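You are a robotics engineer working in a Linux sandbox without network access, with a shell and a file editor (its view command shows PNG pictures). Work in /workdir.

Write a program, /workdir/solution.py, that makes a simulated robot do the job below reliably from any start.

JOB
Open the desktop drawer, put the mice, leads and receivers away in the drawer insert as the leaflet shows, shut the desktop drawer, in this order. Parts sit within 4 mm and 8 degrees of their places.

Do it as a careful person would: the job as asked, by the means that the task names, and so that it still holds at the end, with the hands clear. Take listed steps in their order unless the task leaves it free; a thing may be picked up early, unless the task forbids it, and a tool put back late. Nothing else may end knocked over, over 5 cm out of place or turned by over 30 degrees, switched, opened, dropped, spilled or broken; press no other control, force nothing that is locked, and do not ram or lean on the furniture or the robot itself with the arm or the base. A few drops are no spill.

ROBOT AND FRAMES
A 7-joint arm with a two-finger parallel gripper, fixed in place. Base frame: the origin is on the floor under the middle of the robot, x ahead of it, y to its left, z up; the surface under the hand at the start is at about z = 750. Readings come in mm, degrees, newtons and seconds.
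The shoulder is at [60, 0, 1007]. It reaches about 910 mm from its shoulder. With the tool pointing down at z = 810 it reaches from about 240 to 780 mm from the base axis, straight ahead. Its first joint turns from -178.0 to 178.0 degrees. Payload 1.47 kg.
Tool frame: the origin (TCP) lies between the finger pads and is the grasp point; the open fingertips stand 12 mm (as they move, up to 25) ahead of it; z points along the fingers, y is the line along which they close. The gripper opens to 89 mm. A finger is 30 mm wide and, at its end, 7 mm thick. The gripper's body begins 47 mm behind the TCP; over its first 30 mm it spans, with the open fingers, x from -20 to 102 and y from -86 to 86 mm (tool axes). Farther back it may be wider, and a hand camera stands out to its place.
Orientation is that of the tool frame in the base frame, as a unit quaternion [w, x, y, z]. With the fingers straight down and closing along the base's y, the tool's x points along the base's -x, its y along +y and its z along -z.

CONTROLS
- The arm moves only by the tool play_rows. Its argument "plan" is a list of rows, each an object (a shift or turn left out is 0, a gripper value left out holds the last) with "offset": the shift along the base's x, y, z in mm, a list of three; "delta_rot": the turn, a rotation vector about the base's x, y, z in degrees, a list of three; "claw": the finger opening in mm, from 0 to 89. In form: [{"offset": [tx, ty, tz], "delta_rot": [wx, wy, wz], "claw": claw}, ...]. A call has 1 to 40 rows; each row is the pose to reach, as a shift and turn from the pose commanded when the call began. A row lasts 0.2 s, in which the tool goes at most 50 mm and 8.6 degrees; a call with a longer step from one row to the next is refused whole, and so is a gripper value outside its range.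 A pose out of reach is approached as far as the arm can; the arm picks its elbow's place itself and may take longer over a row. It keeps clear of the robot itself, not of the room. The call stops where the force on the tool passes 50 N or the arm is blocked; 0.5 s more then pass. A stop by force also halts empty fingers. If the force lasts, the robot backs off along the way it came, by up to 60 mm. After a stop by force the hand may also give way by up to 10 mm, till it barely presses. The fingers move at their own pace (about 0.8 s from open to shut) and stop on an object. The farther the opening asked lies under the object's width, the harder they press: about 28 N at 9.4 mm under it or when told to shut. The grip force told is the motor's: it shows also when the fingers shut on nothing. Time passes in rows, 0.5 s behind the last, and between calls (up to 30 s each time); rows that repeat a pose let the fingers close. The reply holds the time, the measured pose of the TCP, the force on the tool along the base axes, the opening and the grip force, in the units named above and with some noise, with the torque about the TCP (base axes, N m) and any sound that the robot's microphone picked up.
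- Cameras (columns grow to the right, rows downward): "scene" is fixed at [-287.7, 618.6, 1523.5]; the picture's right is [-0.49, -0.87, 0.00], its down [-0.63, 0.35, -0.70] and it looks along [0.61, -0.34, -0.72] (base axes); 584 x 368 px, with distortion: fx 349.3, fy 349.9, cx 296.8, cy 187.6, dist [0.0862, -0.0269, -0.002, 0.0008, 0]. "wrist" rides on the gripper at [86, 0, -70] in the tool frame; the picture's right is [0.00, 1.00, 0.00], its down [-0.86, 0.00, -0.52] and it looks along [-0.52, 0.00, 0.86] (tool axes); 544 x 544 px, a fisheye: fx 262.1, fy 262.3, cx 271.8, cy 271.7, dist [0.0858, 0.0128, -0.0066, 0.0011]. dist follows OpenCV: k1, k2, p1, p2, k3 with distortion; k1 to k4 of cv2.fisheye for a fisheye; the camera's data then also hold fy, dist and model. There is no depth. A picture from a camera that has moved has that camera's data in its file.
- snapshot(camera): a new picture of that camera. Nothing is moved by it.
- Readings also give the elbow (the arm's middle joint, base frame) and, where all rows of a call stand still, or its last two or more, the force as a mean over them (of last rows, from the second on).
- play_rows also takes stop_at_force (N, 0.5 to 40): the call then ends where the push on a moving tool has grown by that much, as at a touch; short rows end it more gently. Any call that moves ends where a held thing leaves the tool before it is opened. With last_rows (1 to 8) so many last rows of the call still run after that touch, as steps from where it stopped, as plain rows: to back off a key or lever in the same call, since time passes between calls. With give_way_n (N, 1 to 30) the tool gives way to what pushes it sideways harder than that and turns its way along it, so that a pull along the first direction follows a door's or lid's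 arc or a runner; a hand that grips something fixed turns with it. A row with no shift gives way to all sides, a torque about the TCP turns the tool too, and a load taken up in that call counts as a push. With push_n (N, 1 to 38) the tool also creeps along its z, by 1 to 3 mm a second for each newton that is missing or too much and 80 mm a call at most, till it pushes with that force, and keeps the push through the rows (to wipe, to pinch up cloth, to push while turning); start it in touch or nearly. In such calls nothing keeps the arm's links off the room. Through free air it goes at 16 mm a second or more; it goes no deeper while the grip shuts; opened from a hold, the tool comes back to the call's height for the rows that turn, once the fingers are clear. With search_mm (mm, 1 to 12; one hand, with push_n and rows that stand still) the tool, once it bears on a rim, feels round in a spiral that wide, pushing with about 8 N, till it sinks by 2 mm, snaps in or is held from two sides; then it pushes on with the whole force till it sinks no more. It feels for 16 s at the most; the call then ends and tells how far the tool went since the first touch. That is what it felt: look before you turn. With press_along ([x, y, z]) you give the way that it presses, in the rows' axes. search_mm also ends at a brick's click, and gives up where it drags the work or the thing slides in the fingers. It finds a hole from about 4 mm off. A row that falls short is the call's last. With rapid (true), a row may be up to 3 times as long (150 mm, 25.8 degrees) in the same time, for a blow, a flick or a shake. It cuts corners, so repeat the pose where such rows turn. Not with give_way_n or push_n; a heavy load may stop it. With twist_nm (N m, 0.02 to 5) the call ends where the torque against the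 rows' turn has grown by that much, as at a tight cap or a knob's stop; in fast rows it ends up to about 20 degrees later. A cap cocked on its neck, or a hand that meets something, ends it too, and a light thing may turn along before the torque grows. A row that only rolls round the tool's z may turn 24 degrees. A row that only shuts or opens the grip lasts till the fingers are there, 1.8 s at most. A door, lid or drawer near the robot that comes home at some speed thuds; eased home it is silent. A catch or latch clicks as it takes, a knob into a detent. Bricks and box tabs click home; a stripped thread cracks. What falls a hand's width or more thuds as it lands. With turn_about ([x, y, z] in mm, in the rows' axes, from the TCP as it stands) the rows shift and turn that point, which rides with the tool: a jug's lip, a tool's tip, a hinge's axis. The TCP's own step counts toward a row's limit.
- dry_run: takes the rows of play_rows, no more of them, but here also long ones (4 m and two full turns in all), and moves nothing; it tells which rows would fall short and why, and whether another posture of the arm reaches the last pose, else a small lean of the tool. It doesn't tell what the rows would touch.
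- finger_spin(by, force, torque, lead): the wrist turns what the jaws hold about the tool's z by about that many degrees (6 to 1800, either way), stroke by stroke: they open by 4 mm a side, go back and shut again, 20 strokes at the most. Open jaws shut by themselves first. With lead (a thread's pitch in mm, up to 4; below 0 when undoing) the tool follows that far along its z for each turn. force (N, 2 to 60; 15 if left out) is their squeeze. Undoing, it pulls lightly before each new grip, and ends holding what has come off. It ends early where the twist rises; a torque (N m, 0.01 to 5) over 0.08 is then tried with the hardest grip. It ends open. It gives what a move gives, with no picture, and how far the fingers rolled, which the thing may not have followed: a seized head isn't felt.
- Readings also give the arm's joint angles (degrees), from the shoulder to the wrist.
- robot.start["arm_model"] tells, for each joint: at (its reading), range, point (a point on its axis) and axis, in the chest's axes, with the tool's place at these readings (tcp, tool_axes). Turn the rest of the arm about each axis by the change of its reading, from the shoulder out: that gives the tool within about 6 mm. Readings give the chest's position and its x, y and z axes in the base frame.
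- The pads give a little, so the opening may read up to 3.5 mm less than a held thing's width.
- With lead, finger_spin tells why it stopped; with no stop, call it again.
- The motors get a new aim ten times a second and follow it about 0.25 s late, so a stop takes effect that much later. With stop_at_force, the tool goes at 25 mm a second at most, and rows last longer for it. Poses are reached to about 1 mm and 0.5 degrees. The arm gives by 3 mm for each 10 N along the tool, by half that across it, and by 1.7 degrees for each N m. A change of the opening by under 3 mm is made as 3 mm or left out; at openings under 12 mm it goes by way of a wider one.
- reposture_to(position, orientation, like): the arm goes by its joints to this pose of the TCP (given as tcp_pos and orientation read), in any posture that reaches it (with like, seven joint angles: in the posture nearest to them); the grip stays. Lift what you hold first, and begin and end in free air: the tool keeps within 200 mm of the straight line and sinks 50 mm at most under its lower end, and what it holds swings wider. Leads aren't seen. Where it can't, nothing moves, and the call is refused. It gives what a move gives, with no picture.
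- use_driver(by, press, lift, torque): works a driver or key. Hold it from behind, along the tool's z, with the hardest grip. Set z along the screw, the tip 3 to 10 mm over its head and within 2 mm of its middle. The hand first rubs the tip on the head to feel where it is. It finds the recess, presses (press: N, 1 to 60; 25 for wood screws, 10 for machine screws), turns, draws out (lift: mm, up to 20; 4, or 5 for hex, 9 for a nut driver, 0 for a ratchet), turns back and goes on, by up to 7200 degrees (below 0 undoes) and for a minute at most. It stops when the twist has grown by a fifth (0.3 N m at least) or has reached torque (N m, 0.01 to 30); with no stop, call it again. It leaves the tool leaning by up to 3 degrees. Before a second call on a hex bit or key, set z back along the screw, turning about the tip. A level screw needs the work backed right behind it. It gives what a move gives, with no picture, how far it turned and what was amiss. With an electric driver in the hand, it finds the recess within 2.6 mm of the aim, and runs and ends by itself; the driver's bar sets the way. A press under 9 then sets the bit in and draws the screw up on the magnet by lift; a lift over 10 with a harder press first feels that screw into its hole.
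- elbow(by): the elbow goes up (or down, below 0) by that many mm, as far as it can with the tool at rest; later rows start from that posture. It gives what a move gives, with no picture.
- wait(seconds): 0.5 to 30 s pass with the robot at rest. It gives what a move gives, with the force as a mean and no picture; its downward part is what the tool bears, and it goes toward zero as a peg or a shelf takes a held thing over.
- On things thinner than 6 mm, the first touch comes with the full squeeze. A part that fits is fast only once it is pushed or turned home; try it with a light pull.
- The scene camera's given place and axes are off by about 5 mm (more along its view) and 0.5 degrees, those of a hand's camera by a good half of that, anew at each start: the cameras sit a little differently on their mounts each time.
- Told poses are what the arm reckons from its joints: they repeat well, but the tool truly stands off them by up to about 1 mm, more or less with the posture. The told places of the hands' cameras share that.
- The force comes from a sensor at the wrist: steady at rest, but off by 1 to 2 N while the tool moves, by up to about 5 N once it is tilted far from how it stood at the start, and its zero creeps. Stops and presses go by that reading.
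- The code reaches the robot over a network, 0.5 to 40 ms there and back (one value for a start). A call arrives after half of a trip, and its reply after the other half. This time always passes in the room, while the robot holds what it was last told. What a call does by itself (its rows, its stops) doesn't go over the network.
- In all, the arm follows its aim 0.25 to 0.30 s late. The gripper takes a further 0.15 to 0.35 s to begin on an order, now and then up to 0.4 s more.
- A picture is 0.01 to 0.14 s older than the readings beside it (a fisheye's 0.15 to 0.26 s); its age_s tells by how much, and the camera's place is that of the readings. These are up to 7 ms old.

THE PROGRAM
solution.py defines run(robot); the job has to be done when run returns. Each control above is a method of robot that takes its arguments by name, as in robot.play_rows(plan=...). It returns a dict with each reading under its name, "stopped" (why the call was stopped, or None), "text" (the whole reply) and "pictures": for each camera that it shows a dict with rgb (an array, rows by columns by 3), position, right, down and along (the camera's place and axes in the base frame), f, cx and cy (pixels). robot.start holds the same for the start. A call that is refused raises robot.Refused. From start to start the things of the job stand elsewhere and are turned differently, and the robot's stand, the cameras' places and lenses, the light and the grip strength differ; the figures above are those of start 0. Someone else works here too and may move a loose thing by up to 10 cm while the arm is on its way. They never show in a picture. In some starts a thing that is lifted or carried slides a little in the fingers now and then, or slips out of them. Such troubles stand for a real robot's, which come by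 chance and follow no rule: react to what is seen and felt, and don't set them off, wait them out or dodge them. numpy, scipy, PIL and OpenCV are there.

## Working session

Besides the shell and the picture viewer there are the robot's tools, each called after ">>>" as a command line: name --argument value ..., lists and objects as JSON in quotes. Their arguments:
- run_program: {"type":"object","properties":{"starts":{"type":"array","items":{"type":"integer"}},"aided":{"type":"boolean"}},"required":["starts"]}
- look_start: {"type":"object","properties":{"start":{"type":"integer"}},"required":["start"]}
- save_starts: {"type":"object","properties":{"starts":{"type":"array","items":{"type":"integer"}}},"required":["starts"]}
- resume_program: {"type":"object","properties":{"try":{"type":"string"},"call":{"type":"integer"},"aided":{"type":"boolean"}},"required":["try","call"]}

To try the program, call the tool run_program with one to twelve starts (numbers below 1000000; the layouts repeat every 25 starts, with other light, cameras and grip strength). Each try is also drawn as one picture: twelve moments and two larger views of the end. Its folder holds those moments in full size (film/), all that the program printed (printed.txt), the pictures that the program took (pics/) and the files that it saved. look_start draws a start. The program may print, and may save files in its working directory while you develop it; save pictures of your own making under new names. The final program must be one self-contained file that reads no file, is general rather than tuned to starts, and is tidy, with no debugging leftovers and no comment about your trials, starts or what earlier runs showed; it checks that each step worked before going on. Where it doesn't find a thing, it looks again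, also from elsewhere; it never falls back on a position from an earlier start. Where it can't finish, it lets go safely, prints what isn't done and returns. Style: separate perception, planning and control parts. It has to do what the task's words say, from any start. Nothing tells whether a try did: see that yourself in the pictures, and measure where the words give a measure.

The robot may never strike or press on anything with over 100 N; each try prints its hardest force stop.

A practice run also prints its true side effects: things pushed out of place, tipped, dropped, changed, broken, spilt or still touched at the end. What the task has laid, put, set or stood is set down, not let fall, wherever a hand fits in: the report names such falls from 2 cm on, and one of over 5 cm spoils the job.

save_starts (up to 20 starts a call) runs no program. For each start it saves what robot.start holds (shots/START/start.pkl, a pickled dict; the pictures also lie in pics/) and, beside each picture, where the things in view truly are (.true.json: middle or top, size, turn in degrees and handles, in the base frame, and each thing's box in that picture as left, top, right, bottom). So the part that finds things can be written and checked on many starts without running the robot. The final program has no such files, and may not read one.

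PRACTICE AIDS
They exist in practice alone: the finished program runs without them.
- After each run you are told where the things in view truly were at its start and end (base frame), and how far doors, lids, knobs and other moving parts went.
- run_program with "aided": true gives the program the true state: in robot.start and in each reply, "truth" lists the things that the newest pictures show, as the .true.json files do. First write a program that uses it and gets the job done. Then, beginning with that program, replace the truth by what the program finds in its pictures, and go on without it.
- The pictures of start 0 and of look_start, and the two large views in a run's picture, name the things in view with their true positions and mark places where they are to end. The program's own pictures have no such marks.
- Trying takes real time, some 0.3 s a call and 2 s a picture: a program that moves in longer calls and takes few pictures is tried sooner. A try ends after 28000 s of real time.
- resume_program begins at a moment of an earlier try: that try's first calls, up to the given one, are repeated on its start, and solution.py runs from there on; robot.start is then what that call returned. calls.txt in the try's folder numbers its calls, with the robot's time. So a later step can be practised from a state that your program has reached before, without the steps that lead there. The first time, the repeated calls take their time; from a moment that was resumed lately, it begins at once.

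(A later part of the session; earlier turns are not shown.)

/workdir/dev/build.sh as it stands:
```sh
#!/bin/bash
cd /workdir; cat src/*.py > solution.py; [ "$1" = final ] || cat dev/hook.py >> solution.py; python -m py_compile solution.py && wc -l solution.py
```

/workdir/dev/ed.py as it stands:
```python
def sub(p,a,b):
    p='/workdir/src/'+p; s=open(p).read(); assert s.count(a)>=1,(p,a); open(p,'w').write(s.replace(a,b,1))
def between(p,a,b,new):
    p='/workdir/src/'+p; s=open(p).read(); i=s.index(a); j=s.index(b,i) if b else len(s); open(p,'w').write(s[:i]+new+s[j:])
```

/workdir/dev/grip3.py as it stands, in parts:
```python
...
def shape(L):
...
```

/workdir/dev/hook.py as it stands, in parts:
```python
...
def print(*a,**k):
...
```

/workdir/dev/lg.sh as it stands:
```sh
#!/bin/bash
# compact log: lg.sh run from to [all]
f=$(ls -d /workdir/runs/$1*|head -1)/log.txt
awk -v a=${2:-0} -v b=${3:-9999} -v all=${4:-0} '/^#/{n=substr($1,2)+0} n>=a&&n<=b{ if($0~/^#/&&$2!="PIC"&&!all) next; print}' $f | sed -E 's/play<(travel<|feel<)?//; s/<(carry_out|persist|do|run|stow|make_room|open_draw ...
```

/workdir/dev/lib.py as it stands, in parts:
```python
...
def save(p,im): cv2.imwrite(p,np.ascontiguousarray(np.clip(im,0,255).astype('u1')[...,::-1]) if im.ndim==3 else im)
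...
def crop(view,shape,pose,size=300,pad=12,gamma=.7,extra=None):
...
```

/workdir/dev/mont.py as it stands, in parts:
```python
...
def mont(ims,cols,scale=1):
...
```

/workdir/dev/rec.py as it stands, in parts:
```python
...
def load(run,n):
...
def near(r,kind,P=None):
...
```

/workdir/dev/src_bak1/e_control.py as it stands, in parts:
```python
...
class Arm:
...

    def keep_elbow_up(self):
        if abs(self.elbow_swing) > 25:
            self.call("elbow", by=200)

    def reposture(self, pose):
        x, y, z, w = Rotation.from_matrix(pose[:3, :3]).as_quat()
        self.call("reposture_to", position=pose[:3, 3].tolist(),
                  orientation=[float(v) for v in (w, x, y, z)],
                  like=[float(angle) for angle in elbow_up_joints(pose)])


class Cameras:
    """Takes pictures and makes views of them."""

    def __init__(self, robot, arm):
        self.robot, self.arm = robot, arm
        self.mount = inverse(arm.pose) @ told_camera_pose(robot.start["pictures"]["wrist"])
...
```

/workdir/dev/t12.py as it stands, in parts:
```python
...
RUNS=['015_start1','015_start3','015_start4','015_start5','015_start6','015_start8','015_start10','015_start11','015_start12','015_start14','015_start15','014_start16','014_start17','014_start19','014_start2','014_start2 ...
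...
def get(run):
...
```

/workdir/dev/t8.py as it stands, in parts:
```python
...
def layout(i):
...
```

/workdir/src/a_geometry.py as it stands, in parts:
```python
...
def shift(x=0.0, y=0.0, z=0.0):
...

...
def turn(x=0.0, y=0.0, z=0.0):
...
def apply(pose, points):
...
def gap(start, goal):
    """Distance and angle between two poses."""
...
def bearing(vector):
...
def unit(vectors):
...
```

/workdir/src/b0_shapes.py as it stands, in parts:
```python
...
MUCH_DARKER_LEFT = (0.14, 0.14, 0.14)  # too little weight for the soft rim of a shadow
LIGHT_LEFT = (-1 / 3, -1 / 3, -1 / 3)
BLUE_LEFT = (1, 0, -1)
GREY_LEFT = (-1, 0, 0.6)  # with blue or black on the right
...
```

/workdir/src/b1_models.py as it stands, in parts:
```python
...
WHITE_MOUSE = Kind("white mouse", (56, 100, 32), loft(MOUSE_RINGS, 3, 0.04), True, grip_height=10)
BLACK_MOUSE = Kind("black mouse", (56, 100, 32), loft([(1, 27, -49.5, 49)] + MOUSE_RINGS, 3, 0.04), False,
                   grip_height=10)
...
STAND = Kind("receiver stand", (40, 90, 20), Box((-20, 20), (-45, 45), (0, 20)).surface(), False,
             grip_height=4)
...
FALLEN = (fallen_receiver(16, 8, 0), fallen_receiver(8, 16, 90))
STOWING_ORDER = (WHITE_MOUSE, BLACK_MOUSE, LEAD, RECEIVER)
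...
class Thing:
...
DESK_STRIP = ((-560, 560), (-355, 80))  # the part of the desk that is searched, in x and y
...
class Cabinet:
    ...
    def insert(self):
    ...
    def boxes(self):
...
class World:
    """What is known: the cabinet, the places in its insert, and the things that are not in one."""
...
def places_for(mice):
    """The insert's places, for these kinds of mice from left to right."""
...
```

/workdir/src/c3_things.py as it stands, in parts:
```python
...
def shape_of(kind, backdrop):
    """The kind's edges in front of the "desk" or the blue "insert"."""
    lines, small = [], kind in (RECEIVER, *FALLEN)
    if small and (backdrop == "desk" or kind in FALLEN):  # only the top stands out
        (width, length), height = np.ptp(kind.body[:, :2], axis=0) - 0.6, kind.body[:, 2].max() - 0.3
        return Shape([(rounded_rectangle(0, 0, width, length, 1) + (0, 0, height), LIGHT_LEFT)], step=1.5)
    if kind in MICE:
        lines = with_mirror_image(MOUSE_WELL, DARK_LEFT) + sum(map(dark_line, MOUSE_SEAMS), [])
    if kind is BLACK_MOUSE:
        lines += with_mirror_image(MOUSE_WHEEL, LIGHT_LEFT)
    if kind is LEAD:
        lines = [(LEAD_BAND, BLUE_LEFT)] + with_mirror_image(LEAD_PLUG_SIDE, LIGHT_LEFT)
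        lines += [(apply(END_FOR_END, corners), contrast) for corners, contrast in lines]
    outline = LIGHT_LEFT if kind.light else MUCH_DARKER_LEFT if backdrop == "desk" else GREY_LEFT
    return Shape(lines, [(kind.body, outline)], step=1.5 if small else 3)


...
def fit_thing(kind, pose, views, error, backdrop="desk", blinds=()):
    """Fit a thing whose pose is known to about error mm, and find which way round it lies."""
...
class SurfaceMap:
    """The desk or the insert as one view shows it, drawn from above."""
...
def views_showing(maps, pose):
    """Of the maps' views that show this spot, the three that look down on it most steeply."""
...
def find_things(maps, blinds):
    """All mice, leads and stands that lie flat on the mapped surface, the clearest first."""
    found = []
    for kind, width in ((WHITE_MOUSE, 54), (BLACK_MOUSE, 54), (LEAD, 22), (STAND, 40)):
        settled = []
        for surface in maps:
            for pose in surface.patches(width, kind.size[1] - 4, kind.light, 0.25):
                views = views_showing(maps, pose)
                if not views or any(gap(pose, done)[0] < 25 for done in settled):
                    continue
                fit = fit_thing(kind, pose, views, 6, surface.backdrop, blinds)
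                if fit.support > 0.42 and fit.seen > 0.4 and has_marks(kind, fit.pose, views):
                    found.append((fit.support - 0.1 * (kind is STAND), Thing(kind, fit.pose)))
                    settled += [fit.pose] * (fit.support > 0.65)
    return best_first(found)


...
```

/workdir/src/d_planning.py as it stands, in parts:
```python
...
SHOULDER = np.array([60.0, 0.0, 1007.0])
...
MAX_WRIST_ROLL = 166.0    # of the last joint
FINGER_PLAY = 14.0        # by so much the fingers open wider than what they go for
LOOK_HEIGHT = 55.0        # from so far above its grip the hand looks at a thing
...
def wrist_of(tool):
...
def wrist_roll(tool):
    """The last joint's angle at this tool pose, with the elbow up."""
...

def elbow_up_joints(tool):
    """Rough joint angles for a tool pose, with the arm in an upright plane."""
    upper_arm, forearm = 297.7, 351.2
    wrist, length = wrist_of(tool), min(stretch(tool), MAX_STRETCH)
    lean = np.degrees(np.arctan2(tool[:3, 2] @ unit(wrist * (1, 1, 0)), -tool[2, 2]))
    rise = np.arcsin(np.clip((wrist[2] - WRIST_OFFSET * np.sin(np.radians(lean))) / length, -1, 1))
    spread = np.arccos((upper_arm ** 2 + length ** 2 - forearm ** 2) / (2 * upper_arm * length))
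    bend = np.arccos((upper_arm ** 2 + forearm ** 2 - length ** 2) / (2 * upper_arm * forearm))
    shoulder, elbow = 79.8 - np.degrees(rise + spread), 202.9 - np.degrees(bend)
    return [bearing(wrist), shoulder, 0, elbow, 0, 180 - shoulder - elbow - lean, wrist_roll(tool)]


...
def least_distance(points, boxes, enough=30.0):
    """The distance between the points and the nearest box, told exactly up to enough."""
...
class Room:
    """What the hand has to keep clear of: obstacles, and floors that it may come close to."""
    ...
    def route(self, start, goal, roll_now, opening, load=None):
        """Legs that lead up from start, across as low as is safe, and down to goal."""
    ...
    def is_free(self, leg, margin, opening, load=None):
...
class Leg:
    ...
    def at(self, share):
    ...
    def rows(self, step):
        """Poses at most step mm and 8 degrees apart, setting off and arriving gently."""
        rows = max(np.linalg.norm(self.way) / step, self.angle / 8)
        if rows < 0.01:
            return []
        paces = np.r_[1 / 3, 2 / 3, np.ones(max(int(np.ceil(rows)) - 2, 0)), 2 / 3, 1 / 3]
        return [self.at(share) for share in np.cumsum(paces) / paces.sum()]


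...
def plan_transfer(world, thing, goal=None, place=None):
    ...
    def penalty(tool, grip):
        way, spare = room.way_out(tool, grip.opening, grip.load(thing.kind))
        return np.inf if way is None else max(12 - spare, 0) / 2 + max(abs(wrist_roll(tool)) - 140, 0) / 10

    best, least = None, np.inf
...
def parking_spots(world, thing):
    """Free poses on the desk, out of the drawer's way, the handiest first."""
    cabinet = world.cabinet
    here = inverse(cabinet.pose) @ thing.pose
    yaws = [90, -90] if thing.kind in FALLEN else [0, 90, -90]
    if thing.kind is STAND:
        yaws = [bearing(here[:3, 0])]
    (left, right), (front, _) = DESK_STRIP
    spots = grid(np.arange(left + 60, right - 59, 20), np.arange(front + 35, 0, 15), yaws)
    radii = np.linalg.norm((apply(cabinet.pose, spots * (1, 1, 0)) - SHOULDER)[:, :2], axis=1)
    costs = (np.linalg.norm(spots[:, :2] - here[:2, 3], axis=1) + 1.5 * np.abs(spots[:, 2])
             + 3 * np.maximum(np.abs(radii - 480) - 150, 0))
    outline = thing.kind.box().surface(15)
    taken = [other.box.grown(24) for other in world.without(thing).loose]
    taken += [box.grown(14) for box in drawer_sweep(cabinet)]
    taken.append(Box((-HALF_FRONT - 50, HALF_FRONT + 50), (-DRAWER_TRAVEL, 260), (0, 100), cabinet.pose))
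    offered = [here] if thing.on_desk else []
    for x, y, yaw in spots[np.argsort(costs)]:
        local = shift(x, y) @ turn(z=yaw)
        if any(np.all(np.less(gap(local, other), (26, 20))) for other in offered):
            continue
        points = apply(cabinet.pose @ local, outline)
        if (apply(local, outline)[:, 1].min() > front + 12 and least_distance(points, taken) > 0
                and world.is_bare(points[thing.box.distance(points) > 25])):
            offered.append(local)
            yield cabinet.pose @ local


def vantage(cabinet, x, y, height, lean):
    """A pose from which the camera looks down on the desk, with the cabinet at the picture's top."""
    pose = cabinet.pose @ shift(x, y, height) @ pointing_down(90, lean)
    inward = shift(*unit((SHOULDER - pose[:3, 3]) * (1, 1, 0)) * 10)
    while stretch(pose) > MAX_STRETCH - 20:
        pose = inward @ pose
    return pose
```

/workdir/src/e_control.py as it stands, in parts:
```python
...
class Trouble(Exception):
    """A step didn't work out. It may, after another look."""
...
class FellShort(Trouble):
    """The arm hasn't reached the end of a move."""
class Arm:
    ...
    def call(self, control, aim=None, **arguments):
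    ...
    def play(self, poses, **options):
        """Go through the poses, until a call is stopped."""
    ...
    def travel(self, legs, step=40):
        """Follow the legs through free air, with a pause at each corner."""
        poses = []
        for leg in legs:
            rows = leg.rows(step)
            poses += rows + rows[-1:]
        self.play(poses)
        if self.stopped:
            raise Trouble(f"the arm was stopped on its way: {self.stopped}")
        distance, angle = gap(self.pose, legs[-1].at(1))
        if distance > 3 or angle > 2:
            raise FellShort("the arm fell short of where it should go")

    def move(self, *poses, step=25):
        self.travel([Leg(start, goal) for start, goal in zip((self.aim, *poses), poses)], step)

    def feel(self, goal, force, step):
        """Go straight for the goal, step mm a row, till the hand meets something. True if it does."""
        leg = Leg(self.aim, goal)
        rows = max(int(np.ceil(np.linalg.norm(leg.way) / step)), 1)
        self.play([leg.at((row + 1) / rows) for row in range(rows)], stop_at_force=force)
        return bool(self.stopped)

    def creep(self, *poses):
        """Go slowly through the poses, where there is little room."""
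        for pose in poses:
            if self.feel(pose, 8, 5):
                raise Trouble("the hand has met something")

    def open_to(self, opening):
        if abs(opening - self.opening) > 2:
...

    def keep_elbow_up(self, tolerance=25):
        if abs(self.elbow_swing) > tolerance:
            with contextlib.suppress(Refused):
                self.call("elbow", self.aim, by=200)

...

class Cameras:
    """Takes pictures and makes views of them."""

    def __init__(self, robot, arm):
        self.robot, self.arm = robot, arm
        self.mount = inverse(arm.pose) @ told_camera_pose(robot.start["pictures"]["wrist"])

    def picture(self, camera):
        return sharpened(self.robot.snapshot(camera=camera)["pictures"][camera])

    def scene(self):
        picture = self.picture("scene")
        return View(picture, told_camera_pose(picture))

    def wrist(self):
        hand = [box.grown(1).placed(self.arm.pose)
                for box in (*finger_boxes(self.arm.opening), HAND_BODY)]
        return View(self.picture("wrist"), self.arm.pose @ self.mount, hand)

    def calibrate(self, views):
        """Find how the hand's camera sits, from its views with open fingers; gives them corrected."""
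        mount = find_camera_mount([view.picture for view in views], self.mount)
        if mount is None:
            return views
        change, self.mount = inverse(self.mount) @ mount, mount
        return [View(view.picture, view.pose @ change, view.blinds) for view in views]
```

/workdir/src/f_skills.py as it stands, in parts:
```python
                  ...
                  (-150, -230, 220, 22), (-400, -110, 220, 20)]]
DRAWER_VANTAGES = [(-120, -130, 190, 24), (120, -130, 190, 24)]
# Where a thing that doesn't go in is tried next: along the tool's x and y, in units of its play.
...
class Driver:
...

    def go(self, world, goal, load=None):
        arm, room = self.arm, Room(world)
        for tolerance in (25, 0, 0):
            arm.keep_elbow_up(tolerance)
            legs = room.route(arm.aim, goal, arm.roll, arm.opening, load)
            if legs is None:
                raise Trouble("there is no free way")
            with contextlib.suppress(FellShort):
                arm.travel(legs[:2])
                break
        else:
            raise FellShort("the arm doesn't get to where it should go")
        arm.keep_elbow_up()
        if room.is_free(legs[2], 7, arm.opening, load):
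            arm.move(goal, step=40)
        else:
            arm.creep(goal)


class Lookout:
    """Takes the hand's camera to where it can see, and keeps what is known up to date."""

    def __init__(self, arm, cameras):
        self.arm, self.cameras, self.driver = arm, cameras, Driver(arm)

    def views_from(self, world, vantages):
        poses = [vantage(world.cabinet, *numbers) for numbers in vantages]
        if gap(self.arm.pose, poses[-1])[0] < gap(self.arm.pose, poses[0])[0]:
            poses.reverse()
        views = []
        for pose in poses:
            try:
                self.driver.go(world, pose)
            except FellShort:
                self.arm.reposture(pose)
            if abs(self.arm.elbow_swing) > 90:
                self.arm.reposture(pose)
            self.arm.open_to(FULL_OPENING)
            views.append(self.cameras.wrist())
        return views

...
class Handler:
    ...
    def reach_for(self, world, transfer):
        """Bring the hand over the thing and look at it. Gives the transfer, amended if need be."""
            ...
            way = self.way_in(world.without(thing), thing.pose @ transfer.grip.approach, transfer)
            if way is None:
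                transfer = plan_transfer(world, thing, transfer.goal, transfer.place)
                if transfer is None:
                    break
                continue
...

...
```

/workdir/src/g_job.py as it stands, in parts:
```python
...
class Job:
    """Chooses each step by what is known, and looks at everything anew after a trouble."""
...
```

```bash
cd /workdir; dev/lg.sh 016_start9 0 17 1 | cut -c1-150; dev/lg.sh 016_start2 338 416 | grep -vE "views_from|receivers_in" | cut -c1-130; python - <<'E'
import pickle
s=pickle.load(open('/workdir/shots/9/start.pkl','rb'));print([j['range'] for j in s['arm_model']['joints']] if 'joints' in s['arm_model'] else s['arm_model'].keys(), s['joint angles'])
E
```

```text
#1 PIC 1 scene<leaflet_guesses<find_cabinet<find_cabinet
#2 t5 reposture<find_cabinet<find_cabinet 0 [92.3 417.4 1049.9] w 88.7 g 0.1 F [-0.5, 0.0, 0.6] j [85 -36 0 149 5 32 -9] 
#3 t6 go<views_from<find_cabinet<find_cabinet 5 [92.2 417.2 1049.7] e[0. 0.2 -0.3] w 88.7 g 0.1 F [-0.2, 0.0, 0.2] j [85 -36 0 150 6 31 -9] 
#4 PIC 2 views_from<find_cabinet<find_cabinet
#5 t9 go<views_from<find_cabinet<find_cabinet 12 [412.2 437.3 1050.2] e[0. 0. 0.3] w 88.7 g 0.2 F [-0.4, 0.3, 0.2] j [74 8 -28 98 15 65 -50] 
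#6 t10 keep_elbow_up<go<views_from<find_cabinet<find_cabinet 0 [411.8 437.4 1050.1] e[-0.4 0.1 0.1] w 88.7 g 0.0 F [-0.5, 0.1, 0.1] j [74 8 -28 98 15 
#7 t12 move<go<views_from<find_cabinet 5 [412.2 437. 1039.8] e[0. -0.3 -0.2] w 88.7 g 0.0 F [-0.1, 0.1, -0.1] j [74 9 -28 99 16 64 -49] 
#8 PIC 3 views_from<find_cabinet<find_cabinet
#9 t12 keep_elbow_up<go<views_from<find_cabinet<find_cabinet 0 [412.3 437. 1040. ] e[0.1 -0.2 0. ] w 88.7 g 0.0 F [-0.2, 0.0, 0.1] j [74 9 -28 99 16 6
#10 t15 go<views_from<find_cabinet<find_cabinet 12 [91.9 416.3 1040.4] e[-0.3 -0.7 0.4] w 88.7 g 0.1 F [-0.1, -0.1, 0.7] j [91 -23 -6 131 -1 58 -4] 
#11 PIC 4 views_from<find_cabinet<find_cabinet
#12 t19 go<views_from<find_cabinet<find_cabinet 12 [-169.3 432.1 1039.4] e[58.5 -4.6 -0.7] w 88.7 g 0.1 F [-0.4, -0.1, -0.1] j [158 -9 -35 116 -14 60 
#13 t20 keep_elbow_up<go<views_from<find_cabinet<find_cabinet 0 [-168.8 432.2 1039.7] e[0.5 0.1 0.3] w 88.7 g 0.0 F [-0.2, 0.1, 0.0] j [158 -9 -35 116
#14 t21 go<views_from<find_cabinet<find_cabinet 10 [-168.9 432.2 1039.7] e[58.9 -4.5 -0.3] w 88.7 g 0.0 F [-0.1, -0.1, 0.0] j [158 -9 -35 116 -15 60 3
#15 t22 keep_elbow_up<go<views_from<find_cabinet<find_cabinet 0 [-168.9 432.2 1039.7] e[0. 0. 0.] w 88.7 g 0.1 F [-0.2, -0.1, 0.0] j [158 -9 -35 116 -
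#16 t23 go<views_from<find_cabinet<find_cabinet 5 [-168.9 432.2 1039.7] e[58.9 -4.5 -0.3] w 88.7 g 0.0 F [0.0, 0.0, 0.1] j [158 -9 -35 116 -15 60 39] 
#17 t23 reposture<views_from<find_cabinet<find_cabinet 0 [-168.9 432.2 1039.7] w 88.7 g 0.0 F [0.0, 0.0, 0.1] j [158 -9 -35 116 -15 60 39] 
** Looking again, as reposture_to was refused: it found no way there; nothing moved.
== TRANSFER receiver stand [-118.3 -214.9 96.5] -> [-101.8 -152.7 96.6] desk az90 lean0 cost 0.0
#342 PIC 63 look_at<reach_for<return_stand
 fit receiver stand 0.38 seen 1.00 change [0.1 -0.8 -0.1] err [-0. -0.2 -0. 0. 0. -0.5]
** Looking again, as the receiver stand is no longer where it was.
 find_things []
 find_things ['receiver stand[401. 38.]']
== TRANSFER receiver stand [-117.1 -213.8 96.6] -> [-101.8 -152.7 96.6] desk az90 lean0 cost 0.0
#361 PIC 67 look_at<reach_for<return_stand
 fit receiver stand 0.39 seen 1.00 change [-0.9 0.4 0.1] err [0. -0.1 -0. 0. 0. -0.3]
** Looking again, as the receiver stand is no longer where it was.
 find_things []
 find_things ['receiver stand[401. 37.]']
== TRANSFER receiver stand [-116.7 -214.1 96.5] -> [-101.8 -152.7 96.6] desk az90 lean0 cost 0.0
#379 PIC 71 look_at<reach_for<return_stand
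 fit receiver stand 0.38 seen 1.00 change [-0.5 0.7 -0. ] err [0. -0.1 -0. 0. 0. -0.4]
** Looking again, as the receiver stand is no longer where it was.
 find_things []
 find_things ['receiver stand[401. 38.]']
== TRANSFER receiver stand [-116.9 -213.9 96.5] -> [-101.8 -152.7 96.6] desk az90 lean0 cost 0.0
#394 PIC 75 look_at<reach_for<return_stand
 fit receiver stand 0.41 seen 1.00 change [-0.9 0.2 0. ] err [0.2 0.2 -0. 0. 0. -0.4]
#397 PIC 76 check_unmoved<take<return_stand
 fit receiver stand 0.51 seen 1.00 change [0.2 0.3 -0.1] err [-0.1 -0.1 -0. 0. 0. -0.5]
** Looking again, as the thing slipped out of the fingers.
 find_things []
 find_things ['receiver stand[462. 23.]']
** Everything is put away and the drawer is shut.
dict_keys(['at', 'range', 'point', 'axis', 'slides', 'tcp', 'tool_axes']) [55.3, -24.0, 1.6, 130.0, 0.7, 73.9, -123.5]
```

```bash
cd /workdir; dev/lg.sh 016_start2 398 407 1 | cut -c1-170; cat > solution.py <<'E'
import numpy as np
from scipy.spatial.transform import Rotation as R
def run(robot):
    print(robot.start['arm_model']['range'])
    def q(az,lean):
        x,y,z,w=(R.from_euler('z',az,degrees=True)*R.from_euler('x',180,degrees=True)*R.from_euler('y',lean,degrees=True)).as_quat();return [w,x,y,z]
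    r=robot.reposture_to(position=[92,417,1040],orientation=q(90,14),like=[85,-23,0,131,0,58,-4])
    for off in ([-320,15,0],[-360,70,-200],[-360,70,-250],[-320,100,0],[-500,70,-250]):
        print(off,robot.dry_run(plan=[{'offset':off}])['text'][:400])
    r=robot.play_rows(plan=[{'offset':[-32*i,1.5*i,0]} for i in range(1,11)]);print(r['text'][:700])
    print(robot.elbow(by=200)['text'][:300])
    print(robot.elbow(by=20)['text'][:300])
E
python - <<'E'
import sys;sys.path.insert(0,'/workdir/dev')
from rec import *
r=load('016_start2',63);t=near(r,STAND);r2=load('016_start2',76)
save('/workdir/v/a.png',mont([crop(x['view'],shape_of(STAND,'desk'),t.pose,400,25,1) for x in (r,r2)],2))
E
```

```text
#398 t831 shut_on<take<return_stand 3 [400. 38.1 778.3] e[0.1 0.3 0.3] w 40.0 g 27.7 F [-0.8, -0.4, 1.0] j [23 -1 -16 155 -1 26 -90] 
#399 t832 creep<take 3 [400. 37.7 793. ] e[0.1 -0.1 0.1] w 40.0 g 27.8 F [-0.5, -0.3, -0.3] j [22 -4 -16 155 -2 29 -88] 
#400 t834 move<take 5 [400.7 38.1 823.1] e[0.8 0.3 0.2] w 40.0 g 28.3 F [-0.8, -0.5, -0.4] j [22 -9 -16 154 -5 36 -87] 
#401 t835 go<put_on_desk 5 [462.2 22. 822.6] e[0.1 -0.7 -0.3] w 40.0 g 27.5 F [-0.8, -0.6, -0.3] j [21 2 -18 142 1 36 -95] 
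#402 t837 move<go<put_on_desk 5 [462.1 22.2 822.7] e[0. -0.5 -0.2] w 40.0 g 27.8 F [-0.7, -0.4, -0.6] j [21 2 -18 142 1 36 -94] 
#403 t838 creep<put_on_desk 7 [462.2 22.4 797.6] e[0.1 -0.3 7.7] w 28.0 g 0.0 F [-0.4, -0.5, 0.5] j [21 6 -17 143 3 32 -96] stopped in row 6: the held thing left the tool
#404 t840 open_to<free_hand 3 [462.2 22.4 797.7] e[0. 0. 0.1] w 38.0 g 0.1 F [-0.4, -0.3, 0.4] j [21 6 -17 143 3 32 -96] 
#405 t843 creep<free_hand 11 [461.7 22.6 853.2] e[-0.5 0.2 0.6] w 38.0 g 0.0 F [-0.6, -0.4, 0.0] j [20 -3 -17 141 -1 42 -93] 
** Looking again, as the thing slipped out of the fingers.
 find_things []
#406 t848 go<views_from<survey<survey 22 [444.4 241.1 1040.7] e[0. 0.3 0.7] w 38.0 g 0.1 F [-0.3, -0.1, 0.5] j [18 -14 16 123 -5 60 36] 
#407 t850 open_to<views_from<survey<survey 3 [444.4 241. 1040.3] e[0. 0.1 0.2] w 88.4 g 0.1 F [-0.2, -0.2, 0.5] j [18 -14 16 123 -5 59 36] 
```

>>> run_program --starts '[9]' --aided true

```text
start 9: the program ran to its end; ended at 8 s after 9 calls; force stops 0; side effects: none; picture: runs/017_start9/film.png
truly, at the start (base frame, mm): desktop drawer middle [80.0, 672.0, 780.0], slid to 0.0 (shut 0.0, open 165.0); white travel mouse middle [5.0, 453.0, 766.0], turned -175.0 degrees; white travel mouse middle [-267.0, 490.0, 766.0], turned 117.0 degrees; black travel mouse middle [268.0, 379.0, 766.0], turned -135.0 degrees; black travel mouse middle [462.0, 535.0, 766.0], turned 157.0 degrees; tied lead middle [170.0, 536.0, 758.0], turned -25.0 degrees; white receiver middle [-148.0, 327.0, 775.0], turned 17.0 degrees; tied lead middle [160.0, 384.0, 758.0], turned 34.0 degrees; white receiver middle [-106.0, 340.0, 775.0], turned 17.0 degrees
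truly, at the end (base frame, mm): desktop drawer middle [80.0, 672.0, 780.0], slid to 0.0 (shut 0.0, open 165.0); white travel mouse middle [5.0, 453.0, 766.0], turned -175.0 degrees; white travel mouse middle [-267.0, 490.0, 766.0], turned 117.0 degrees; black travel mouse middle [268.0, 379.0, 766.0], turned -135.0 degrees; black travel mouse middle [462.0, 535.0, 766.0], turned 157.0 degrees; tied lead middle [170.0, 536.0, 758.0], turned -25.0 degrees; white receiver middle [-148.0, 327.0, 775.0], turned 17.0 degrees; tied lead middle [160.0, 384.0, 758.0], turned 34.0 degrees; white receiver middle [-106.0, 340.0, 775.0], turned 17.0 degrees; receiver stand middle [-127.0, 334.0, 760.0], turned 17.0 degrees; leaflet middle [80.0, 734.0, 971.0], turned 0.0 degrees
truly, parts that move: desktop drawer slides from 0 (shut) to 165 (open) mm: 0 at the start, 0 to 0 on the way, 0 at the end
[[-175.0, 175.0], [-116.0, 118.0], [-175.0, 175.0], [-3.0, 181.0], [-175.0, 175.0], [-95.0, 178.0], [-175.0, 175.0]]
[-320, 15, 0] would fall short: row 1 (row 1: the arm would meet the robot's body; short by 57.0 mm and 0.0 degrees; another posture of the arm reaches the last pose)
[-360, 70, -200] would fall short: row 1 (row 1: the arm would meet the robot's body; short by 168.0 mm and 0.0 degrees; another posture of the arm reaches the last pose)
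[-360, 70, -250] every row is in reach
[-320, 100, 0] would fall short: row 1 (row 1: the arm would meet the robot's body; short by 106.0 mm and 0.0 degrees; another posture of the arm reaches the last pose)
[-500, 70, -250] would fall short: row 1 (row 1: the arm would meet the robot's body; short by 305.0 mm and 0.0 degrees; another posture of the arm reaches the last pose)
t: 6.6
tcp_pos: [-174.8, 429.1, 1039.8]
orientation: [-0.085, 0.701, 0.702, 0.089]
force: [-0.2, 0.2, -0.1]
torque: [-0.03, -0.02, -0.01]
gripper_width: 88.7
grasp_force: 0.1
joint angles: [167.8, -10.1, -42.9, 116.2, -17.4, 60.7, 41.9]
elbow: [81.0, 32.0, 1302.0]
out of reach, approached as far as the arm can: row 9 (row 9: the arm would meet the robot's body; short by 21.0 mm and 0.0 degrees)
joints allow a turn about the tool's z of: [0.0, -210.0]
chest position: [-0.0, -0.1, 1007.0]
chest axes: [[1.0, 0.0001, 0.0], [-0.0001, 1.0, 0.0], [0.0, 0.0, 1.0]]
t: 7.4
tcp_pos: [-174.4, 429.1, 1039.9]
orientation: [-0.086, 0.701, 0.702, 0.088]
force: [-0.1, 0.2, 0.0]
torque: [-0.03, -0.02, -0.01]
gripper_width: 88.7
grasp_force: 0.0
joint angles: [167.8, -10.3, -42.8, 116.3, -17.4, 60.6, 41.8]
elbow: [81.0, 32.0, 1302.0]
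out of reach, approached as far as t
t: 8.2
tcp_pos: [-174.4, 429.1, 1040.0]
orientation: [-0.086, 0.701, 0.702, 0.088]
force: [0.1, 0.2, 0.0]
torque: [-0.03, 0.01, -0.01]
gripper_width: 88.7
grasp_force: 0.0
joint angles: [167.8, -10.2, -42.8, 116.3, -17.4, 60.6, 41.8]
elbow: [81.0, 32.0, 1302.0]
chest position: [0.1, -0.1, 1007.0]
ch
```

View /workdir/v/a.png

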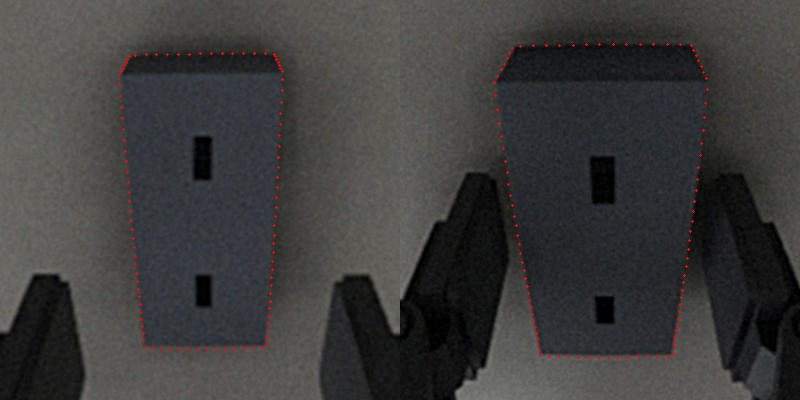

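```bash
cd /workdir; ls runs/017_start9/film; python - <<'E'
import cv2,glob
f=sorted(glob.glob('runs/017_start9/film/*'))
im=cv2.imread('runs/017_start9/film.png');print(im.shape)
h=im.shape[0];cv2.imwrite('v/a.png',cv2.resize(im[int(h*.55):],None,fx=.75,fy=.75,interpolation=cv2.INTER_AREA))
E
```

```text
00_0s.png
01_0s.png
02_0s.png
03_7s.png
04_7s.png
05_7s.png
06_7s.png
07_7s.png
08_7s.png
09_8s.png
10_8s.png
11_8s.png
(1000, 1280, 3)
```

View /workdir/v/a.png

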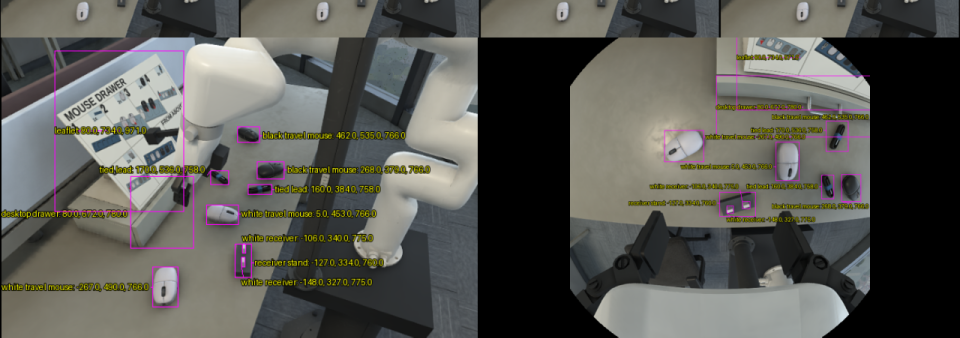

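```bash
cd /workdir; cat > dev/t13.py <<'E'
from t8 import *
ims=[]
for i in range(25):
    s=pickle.load(open(f'shots/{i}/start.pkl','rb'));cab,th=layout(i);p=s['pictures']['scene']
    hs=[bearing(t.pose[:3,3]-SHOULDER) for t in th]
    print(i,np.round(p['position']),'cab heading %.0f'%bearing(cab.pose[:3,3]),'things %.0f..%.0f'%(min(hs),max(hs)),end=' | ' if i%2==0 else '\n')
    if i in (9,0,1,2): ims.append(p['rgb'])
save('v/a.png',mont(ims,2))
E
python dev/t13.py
```

```text
0 [-288.  619. 1524.] cab heading 42 things -3..88 | 1 [ 636. -399. 1421.] cab heading 39 things 2..73
2 [  -59. -1020.  1657.] cab heading -7 things -56..22 | 3 [ 128. -826. 1428.] cab heading -3 things -51..39
4 [ 748. -255. 1460.] cab heading 35 things 9..68 | 5 [ -11. -585. 1611.] cab heading -3 things -57..39
6 [  71.  736. 1462.] cab heading -7 things -50..53 | 7 [-284.  509. 1500.] cab heading 34 things -7..71
8 [ -67. -746. 1465.] cab heading -12 things -54..32 | 9 [-612.  144. 1485.] cab heading 83 things 53..124
10 [   24. -1108.  1775.] cab heading -12 things -64..45 | 11 [ 656. -611. 1729.] cab heading 47 things 6..90
12 [-925.  758. 1948.] cab heading 34 things -3..87 | 13 [ 137. -739. 1538.] cab heading -7 things -47..23
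14 [  72. -805. 1484.] cab heading -7 things -59..38 | 15 [-113. 1012. 2004.] cab heading -11 things -50..30
16 [-474.  579. 1482.] cab heading 47 things 5..95 | 17 [-124.  390. 1610.] cab heading 38 things 7..77
18 [-491. -575. 1424.] cab heading -43 things -87..3 | 19 [-103.  522. 1641.] cab heading 35 things -5..78
20 [ 485. -303. 1682.] cab heading 47 things 1..95 | 21 [-592.  672. 1712.] cab heading 55 things 2..96
22 [-120. 1276. 1980.] cab heading 2 things -50..46 | 23 [ 450. -536. 2005.] cab heading 38 things -7..90
24 [-236.  730. 1530.] cab heading 43 things 3..83 | 
```

View /workdir/v/a.png

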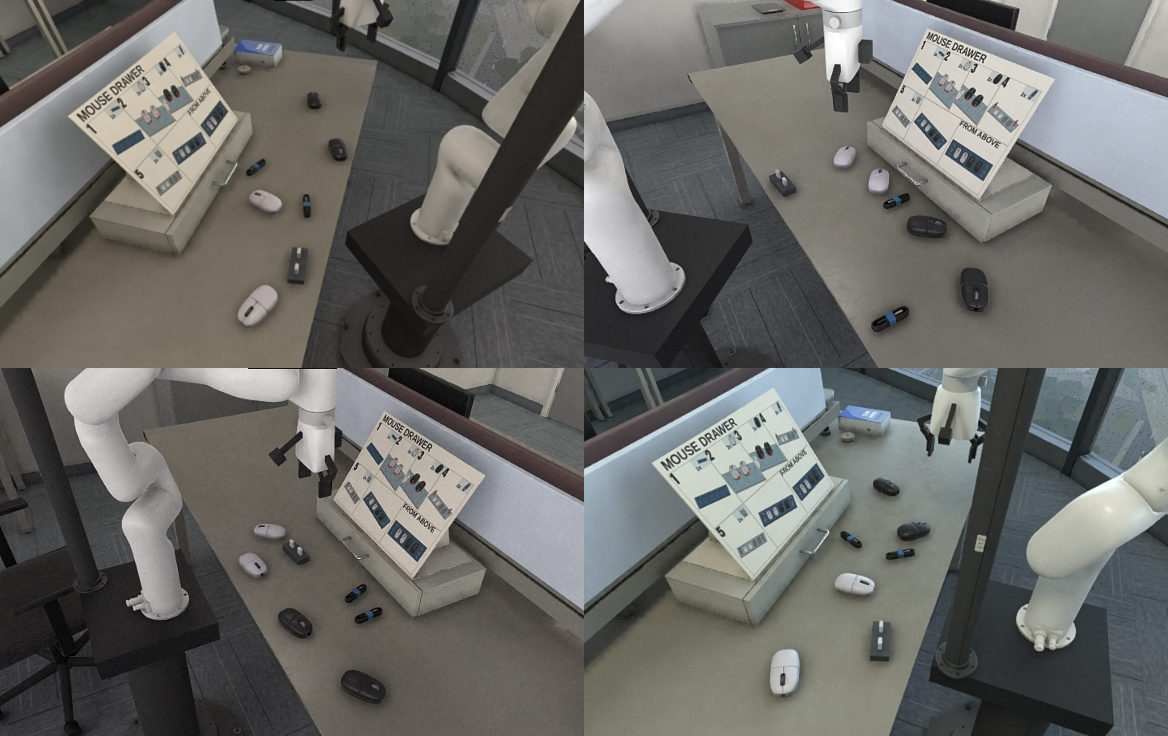

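```bash
cd /workdir; cat > solution.py <<'E'
import numpy as np,re
from scipy.spatial.transform import Rotation as R
def run(robot):
    def q(az,lean):
        x,y,z,w=(R.from_euler('z',az,degrees=True)*R.from_euler('x',180,degrees=True)*R.from_euler('y',lean,degrees=True)).as_quat();return [w,x,y,z]
    def show(n,r): print(n,r['tcp_pos'],np.round(r['joint angles']).astype(int),r['elbow'],'SHORT' if 'out of reach' in r['text'] else '')
    def home(): robot.reposture_to(position=[-100,430,950],orientation=q(110,0),like=[110,-5,0,110,0,70,0])
    for az in (117,207,27):
      for like in (None,[85,30,50,80,-30,70,0]):
        home()
        try: r=robot.reposture_to(position=[-267,490,920],orientation=q(az,0),**({'like':like} if like else {}))
        except robot.Refused as e: print(az,like,e);continue
        show(str(az)+str(bool(like)),r)
        r=robot.play_rows(plan=[{'offset':[0,0,-20*i]} for i in range(1,6)]);show('  down',r)
        r=robot.play_rows(plan=[{'offset':[0,0,20*i]} for i in range(1,6)]+[{'offset':[20*i,-6*i,100]} for i in range(1,12)]);show('  back',r)
        r=robot.play_rows(plan=[{'offset':[-20*i,6*i,0]} for i in range(1,12)]);show('  again',r)
E
```

```text
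(no output)
```

>>> run_program --starts '[9]' --aided true

```text
start 9: the program crashed; ended at 14 s after 6 calls; force stops 0; side effects: none; picture: runs/018_start9/film.png
truly, at the start (base frame, mm): desktop drawer middle [80.0, 672.0, 780.0], slid to 0.0 (shut 0.0, open 165.0); white travel mouse middle [5.0, 453.0, 766.0], turned -175.0 degrees; white travel mouse middle [-267.0, 490.0, 766.0], turned 117.0 degrees; black travel mouse middle [268.0, 379.0, 766.0], turned -135.0 degrees; black travel mouse middle [462.0, 535.0, 766.0], turned 157.0 degrees; tied lead middle [170.0, 536.0, 758.0], turned -25.0 degrees; white receiver middle [-148.0, 327.0, 775.0], turned 17.0 degrees; tied lead middle [160.0, 384.0, 758.0], turned 34.0 degrees; white receiver middle [-106.0, 340.0, 775.0], turned 17.0 degrees
truly, at the end (base frame, mm): desktop drawer middle [80.0, 672.0, 780.0], slid to 0.0 (shut 0.0, open 165.0); white travel mouse middle [5.0, 453.0, 766.0], turned -175.0 degrees; white travel mouse middle [-267.0, 490.0, 766.0], turned 117.0 degrees; black travel mouse middle [268.0, 379.0, 766.0], turned -135.0 degrees; black travel mouse middle [462.0, 535.0, 766.0], turned 157.0 degrees; tied lead middle [170.0, 536.0, 758.0], turned -25.0 degrees; white receiver middle [-148.0, 327.0, 775.0], turned 17.0 degrees; tied lead middle [160.0, 384.0, 758.0], turned 34.0 degrees; white receiver middle [-106.0, 340.0, 775.0], turned 17.0 degrees; receiver stand middle [-127.0, 334.0, 760.0], turned 17.0 degrees; leaflet middle [80.0, 734.0, 971.0], turned 0.0 degrees
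truly, parts that move: desktop drawer slides from 0 (shut) to 165 (open) mm: 0 at the start, 0 to 0 on the way, 0 at the end
117False [-266.8, 490.5, 919.8] [ 98  29  32  91 -16  65  17] [8.0, 173.8, 1243.0] 
  down [-266.2, 489.9, 820.2] [ 99  36  30  97 -21  52  20] [2.0, 201.9, 1218.2] 
  back [-46.4, 423.7, 919.8] [ 74  -4  30 129   2  54 -15] [42.0, 33.0, 1302.0] 
  again [-266.2, 490.9, 919.7] [ 97  29  34  91 -17  66  17] [9.1, 176.1, 1242.0] 
Traceback (most recent call last):
  File "solution.py", line 10, in run
    home()
    ~~~~^^
  File "solution.py", line 7, in home
    def home(): robot.reposture_to(position=[-100,430,950],orientation=q(110,0),like=[110,-5,0,110,0,70,0])
                ~~~~~~~~~~~~~~~~~~^^^^^^^^^^^^^^^^^^^^^^^^^^^^^^^^^^^^^^^^^^^^^^^^^^^^^^^^^^^^^^^^^^^^^^^^^
Refused: it found no way there; nothing moved
```

```bash
cd /workdir; python - <<'E'
import re,glob,numpy as np
for f in sorted(glob.glob('runs/016_start*/log.txt')):
    prev=None;out=[];J=[]
    for l in open(f):
        m=re.search(r' j \[([-\d\s]+)\]',l)
        if not m: continue
        j=np.array(m.group(1).split(),int);J.append(j)
        if 'keep_elbow_up' in l.split()[2].split('<')[0]: out.append((int(prev[1]),int(prev[2]),int(j[2])))
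        prev=j
    J=np.array(J);print(f[5:17],J.min(0),J.max(0),len(out),out[:14])
E
```

```text
016_start19/ [  -6  -20  -40   45  -22    9 -160] [ 66  61  39 152  32  78 148] 10 [(16, -34, -34), (15, -34, -34), (4, 28, 28), (4, 28, 28), (31, 39, 28), (32, 26, 14), (4, -29, -29), (10, -29, -29), (30, -27, -11), (54, -40, -21)]
016_start2/l [ -69  -49  -54   85  -28    5 -118] [ 38  44  53 170  27  68 147] 41 [(8, -37, -37), (8, -37, -37), (-19, 30, 30), (-19, 29, 29), (-16, 29, 29), (-16, 29, 29), (9, -35, -35), (9, -35, -35), (-38, -31, -13), (11, -46, -46), (11, -46, -46), (22, -53, -43), (24, -40, -28), (26, -31, -16)]
016_start7/l [ -21  -34  -30   77  -37    6 -133] [ 65  48  45 160  26  69  82] 12 [(16, -30, -30), (16, -30, -30), (-4, 32, 32), (-4, 32, 32), (-8, 34, 34), (-3, 35, 35), (-5, 43, 43), (-5, 43, 43), (-2, 45, 45), (8, 43, 43), (14, 26, 26), (20, 33, 8)]
016_start9/l [  0 -71 -49  93 -19  23 -51] [173  12   3 165  18  67  42] 26 [(8, -28, -28), (9, -28, -28), (-9, -35, -35), (-9, -35, -35), (12, -26, -26), (12, -30, -30), (-9, -40, -40), (-9, -40, -40), (10, -28, -28), (10, -28, -28), (-9, -49, -49), (-9, -49, -49), (11, -27, -27), (11, -27, -27)]
```

```bash
cd /workdir/dev; cat > /tmp/e.py <<'E'
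import sys; sys.path.insert(0,'/workdir/dev')
from ed import *
f='d_planning.py'
sub(f,'''FINGER_PLAY =''','''MAST_BEARING = 102.0      # farther to the left, the mast on the robot's stand is in the forearm's way
MAST_SWING = 40.0         # of the upper arm, to get round the mast
FINGER_PLAY =''')
sub(f,'''def elbow_up_joints(tool):
    """Rough joint angles for a tool pose, with the arm in an upright plane."""''','''def past_mast(tool):
    """By how many degrees the wrist is farther to the left than it can be with the elbow up."""
    return max(bearing(wrist_of(tool)) - MAST_BEARING, 0)


def joints_for(tool, swing):
    """Rough joint angles for a tool pose, with the elbow up and the upper arm turned by swing."""''')
sub(f,'''    return [bearing(wrist), shoulder, 0, elbow, 0,''','''    return [bearing(wrist) - swing, shoulder, swing, elbow, 0,''')
sub(f,'''        return np.inf if way is None else max(12 - spare, 0) / 2 + max(abs(wrist_roll(tool)) - 140, 0) / 10
''','''        if way is None:
            return np.inf
        return max(12 - spare, 0) / 2 + max(abs(wrist_roll(tool)) - 140, 0) / 10 + past_mast(tool) / 5
''')
sub(f,'''        if (apply(local, outline)[:, 1].min() > front + 12 and least_distance(points, taken) > 0
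''','''        if past_mast(cabinet.pose @ local):
            continue
        if (apply(local, outline)[:, 1].min() > front + 12 and least_distance(points, taken) > 0
''')
sub(f,'''    inward = shift(*unit((SHOULDER''','''    while past_mast(pose):
        pose = shift(*SHOULDER) @ turn(z=-2) @ shift(*-SHOULDER) @ pose
    inward = shift(*unit((SHOULDER''')
f='e_control.py'
between(f,'    def keep_elbow_up','class Cameras','''    def keep_elbow_up(self):
        if abs(self.elbow_swing) > 25:
            with contextlib.suppress(Refused):
                self.call("elbow", self.aim, by=200)

    def reposture(self, pose, swing=0):
        """Go to the pose by the joints, in the wanted posture or else in any."""
        x, y, z, w = Rotation.from_matrix(pose[:3, :3]).as_quat().tolist()
        goal = dict(position=pose[:3, 3].tolist(), orientation=[w, x, y, z])
        try:
            self.call("reposture_to", like=[float(angle) for angle in joints_for(pose, swing)], **goal)
        except Refused:
            self.call("reposture_to", **goal)


''')
sub(f,'''        self.play([leg.at((row + 1) / rows) for row in range(rows)], stop_at_force=force)
        return bool(self.stopped)
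''','''        self.play([leg.at((row + 1) / rows) for row in range(rows)], stop_at_force=force)
        if not self.stopped:
            self.check_arrival(goal)
        return bool(self.stopped)

    def check_arrival(self, goal):
        distance, angle = gap(self.pose, goal)
        if distance > 4 or angle > 2.5:
            raise FellShort("the arm fell short of where it should go")
''')
between(f,'        distance, angle = gap(self.pose, legs[-1].at(1))','    def move(self','''        self.check_arrival(legs[-1].at(1))

''')
f='f_skills.py'
between(f,'    def go(self, world, goal, load=None):','class Lookout','''    def go(self, world, goal, load=None):
        arm, swing = self.arm, MAST_SWING * bool(past_mast(goal))
        if abs(arm.elbow_swing) > 90 or swing and arm.elbow_swing < swing / 2:
            self.change_posture(world, swing, load)
        elif not (swing or past_mast(arm.aim)):
            arm.keep_elbow_up()
        try:
            self.follow_route(world, goal, load)
        except FellShort:
            self.change_posture(world, swing, load)
            self.follow_route(world, goal, load)

    def change_posture(self, world, swing, load):
        """Give the arm a fresh posture, high in front of the cabinet, where it has room for that."""
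        pose = vantage(world.cabinet, *TURNING_PLACE)
        self.follow_route(world, pose, load)
        self.arm.reposture(pose, swing)

    def follow_route(self, world, goal, load):
        arm, room = self.arm, Room(world)
        legs = room.route(arm.aim, goal, arm.roll, arm.opening, load)
        if legs is None:
            raise Trouble("there is no free way")
        arm.travel(legs[:2])
        if room.is_free(legs[2], 7, arm.opening, load):
            arm.move(goal, step=40)
        else:
            arm.creep(goal)


''')
sub(f,'''DRAWER_VANTAGES =''','''TURNING_PLACE = (-60, -170, 240, 0)
DRAWER_VANTAGES =''')
between(f,'            try:\n                self.driver.go(world, pose)','            self.arm.open_to(FULL','''            self.driver.go(world, pose)
''')
f='e_control.py'
sub(f,'''        poses = []
        for leg in legs:
            rows = leg.rows(step)
            poses += rows + rows[-1:]
        self.play(poses)
''','''        poses = []
        for leg in legs:
            rows = leg.rows(step)
            poses += rows + rows[-1:]
        if not poses:
            return
        self.play(poses)
''')
f='d_planning.py'
sub(f,'''        if rows < 0.01:
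            return []''','''        if rows < 0.005:
            return []''')
sub('b0_shapes.py','LIGHT_LEFT =','DARK_BLUISH_LEFT = (0.6, 0.35, -0.5)\nLIGHT_LEFT =')
sub('c3_things.py','''    outline = LIGHT_LEFT if kind.light else MUCH_DARKER_LEFT if backdrop == "desk" else GREY_LEFT
''','''    on_desk = DARK_BLUISH_LEFT if kind is STAND else MUCH_DARKER_LEFT
    outline = LIGHT_LEFT if kind.light else on_desk if backdrop == "desk" else GREY_LEFT
''')
E
python /tmp/e.py; cat > t13.py <<'E'
from t12 import *
for n in (63,67,76):
    r=load('016_start2',n);print(round(fit_thing(STAND,near(r,STAND).pose,[r['view']],5).support,2),end=' ')
print()
A=[]
for run in RUNS:
    vs,cab,true,C=get(run)
    maps=[SurfaceMap(v,cab.pose,DESK_STRIP,'desk',cab.boxes()) for v in vs[:4]]
    st=[t for t in true if t.kind is STAND][0];f=fit_thing(STAND,st.pose,views_showing(maps,st.pose),6)
    o=[(fit_thing(STAND,t.pose,views_showing(maps,t.pose),6).support,fit_thing(BLACK_MOUSE,t.pose,views_showing(maps,t.pose),6).support) for t in true if t.kind is BLACK_MOUSE]
    bare=max(fit_thing(STAND,cab.pose@shift(x,-30)@turn(z=90),vs[:4],6).support for x in (-450,450))
    A.append([f.support,gap(f.pose,st.pose)[0],min(b-a for a,b in o),bare])
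print(np.array(A).T)
E
python t13.py
```

```text
0.61 0.61 0.65 
[[0.9  0.86 0.83 0.92 0.8  0.87 0.82 0.88 0.75 0.88 0.8  0.86 0.87 0.85 0.77 0.85 0.84]
 [1.53 0.99 1.33 0.77 1.04 0.6  0.68 0.83 1.18 0.79 1.59 1.53 0.58 1.12 1.07 0.96 1.96]
 [0.08 0.2  0.1  0.27 0.14 0.13 0.17 0.23 0.08 0.3  0.06 0.19 0.32 0.25 0.01 0.29 0.16]
 [0.04 0.38 0.01 0.19 0.05 0.12 0.01 0.   0.01 0.02 0.03 0.1  0.   0.01 0.08 0.08 0.07]]
```

```bash
cd /workdir; python - <<'E'
import sys; sys.path.insert(0,'/workdir/dev')
from ed import *
sub('c3_things.py','0.1 * (kind is STAND)','0.2 * (kind is STAND)')
E
cat > dev/mkresume.py <<'E'
# mkresume.py run pic [extra.py]: solution.py that goes on with the world as logged at that picture
import sys,pickle,subprocess
run,n=sys.argv[1],int(sys.argv[2])
subprocess.run('/workdir/dev/build.sh')
r=pickle.load(open('/workdir/runs/%s/p%03d.pkl'%(run,n),'rb'));s=r['state']
code='''
def _restore(job):
    K={k.name:k for k in (*STOWING_ORDER,STAND)};K.update(receiver0=FALLEN[0],receiver1=FALLEN[1])
    W=World(Cabinet(np.array(%r),np.array(%r),%r),places_for([WHITE_MOUSE]*2+[BLACK_MOUSE]*2),[Thing(K[k],np.array(p)) for k,p in %r])
    for p,f in zip(W.places,%r): p.filled=f
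    job.world=W;job.lookout.cameras.mount=np.array(%r)
_ji2=Job.__init__
def _j2(self,robot):
    if 'wrist' not in robot.start.get('pictures',{}): robot.start['pictures']=robot.snapshot(camera='wrist')['pictures']
    _ji2(self,robot);_restore(self)
Job.__init__=_j2
'''%(s['cab'][0].tolist(),s['cab'][1].tolist(),float(s['cab'][2]),[(k,p.tolist()) for k,p in s['loose']],[bool(f) for f in s['filled']],r['mount'].tolist())
open('/workdir/solution.py','a').write(code+(open(sys.argv[3]).read() if len(sys.argv)>3 else ''))
print('resume at call',r['call']-1,r['who'])
E
grep -n "TRANSFER receiver \[" -A4 runs/016_start7/log.txt | grep -E "TRANSFER|PIC" | cut -c1-140;  grep -n "TRANSFER receiver \[" -A4 runs/016_start19/log.txt | grep -E "TRANSFER|PIC" | cut -c1-140; grep -h "feel_in receiver" runs/016*/log.txt; dev/build.sh
```

```text
323:== TRANSFER receiver [ -99.4 -306.3 -172.8] -> [ 198.  -120.4  180. ] place az-90 lean0 cost 3.7
327-#237 PIC 48 wrist<look_at<reach_for<carry_out<carry_out<stow_next cpu 64
347:== TRANSFER receiver [-144.2 -311.8 -172.7] -> [-198.  -119.9  180. ] place az-90 lean0 cost 3.7
351-#254 PIC 51 wrist<look_at<reach_for<carry_out<carry_out<stow_next cpu 64
318:== TRANSFER receiver [-200.  -223.8  157.3] -> [ 198.  -119.1  180. ] place az-90 lean0 cost 3.7
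322-#239 PIC 47 wrist<look_at<reach_for<carry_out<carry_out<stow_next cpu 55
344:== TRANSFER receiver [-240.3 -206.3  157.7] -> [-198.  -119.1  180. ] place az-90 lean0 cost 3.7
348-#258 PIC 50 wrist<look_at<reach_for<carry_out<carry_out<stow_next cpu 55
    feel_in receiver True probes 2 at [ 0.7 -0.1 -0.2]
    feel_in receiver True probes 3 at [ 0.2 -0.1  0.1]
    feel_in receiver True probes 1 at [-0.1 -0.2 -0.6]
    feel_in receiver True probes 1 at [0.2 0.3 0.3]
    feel_in receiver True probes 1 at [0.6 0.5 0.4]
    feel_in receiver True probes 1 at [-0.1 -0.4 -0. ]
2051 solution.py
```

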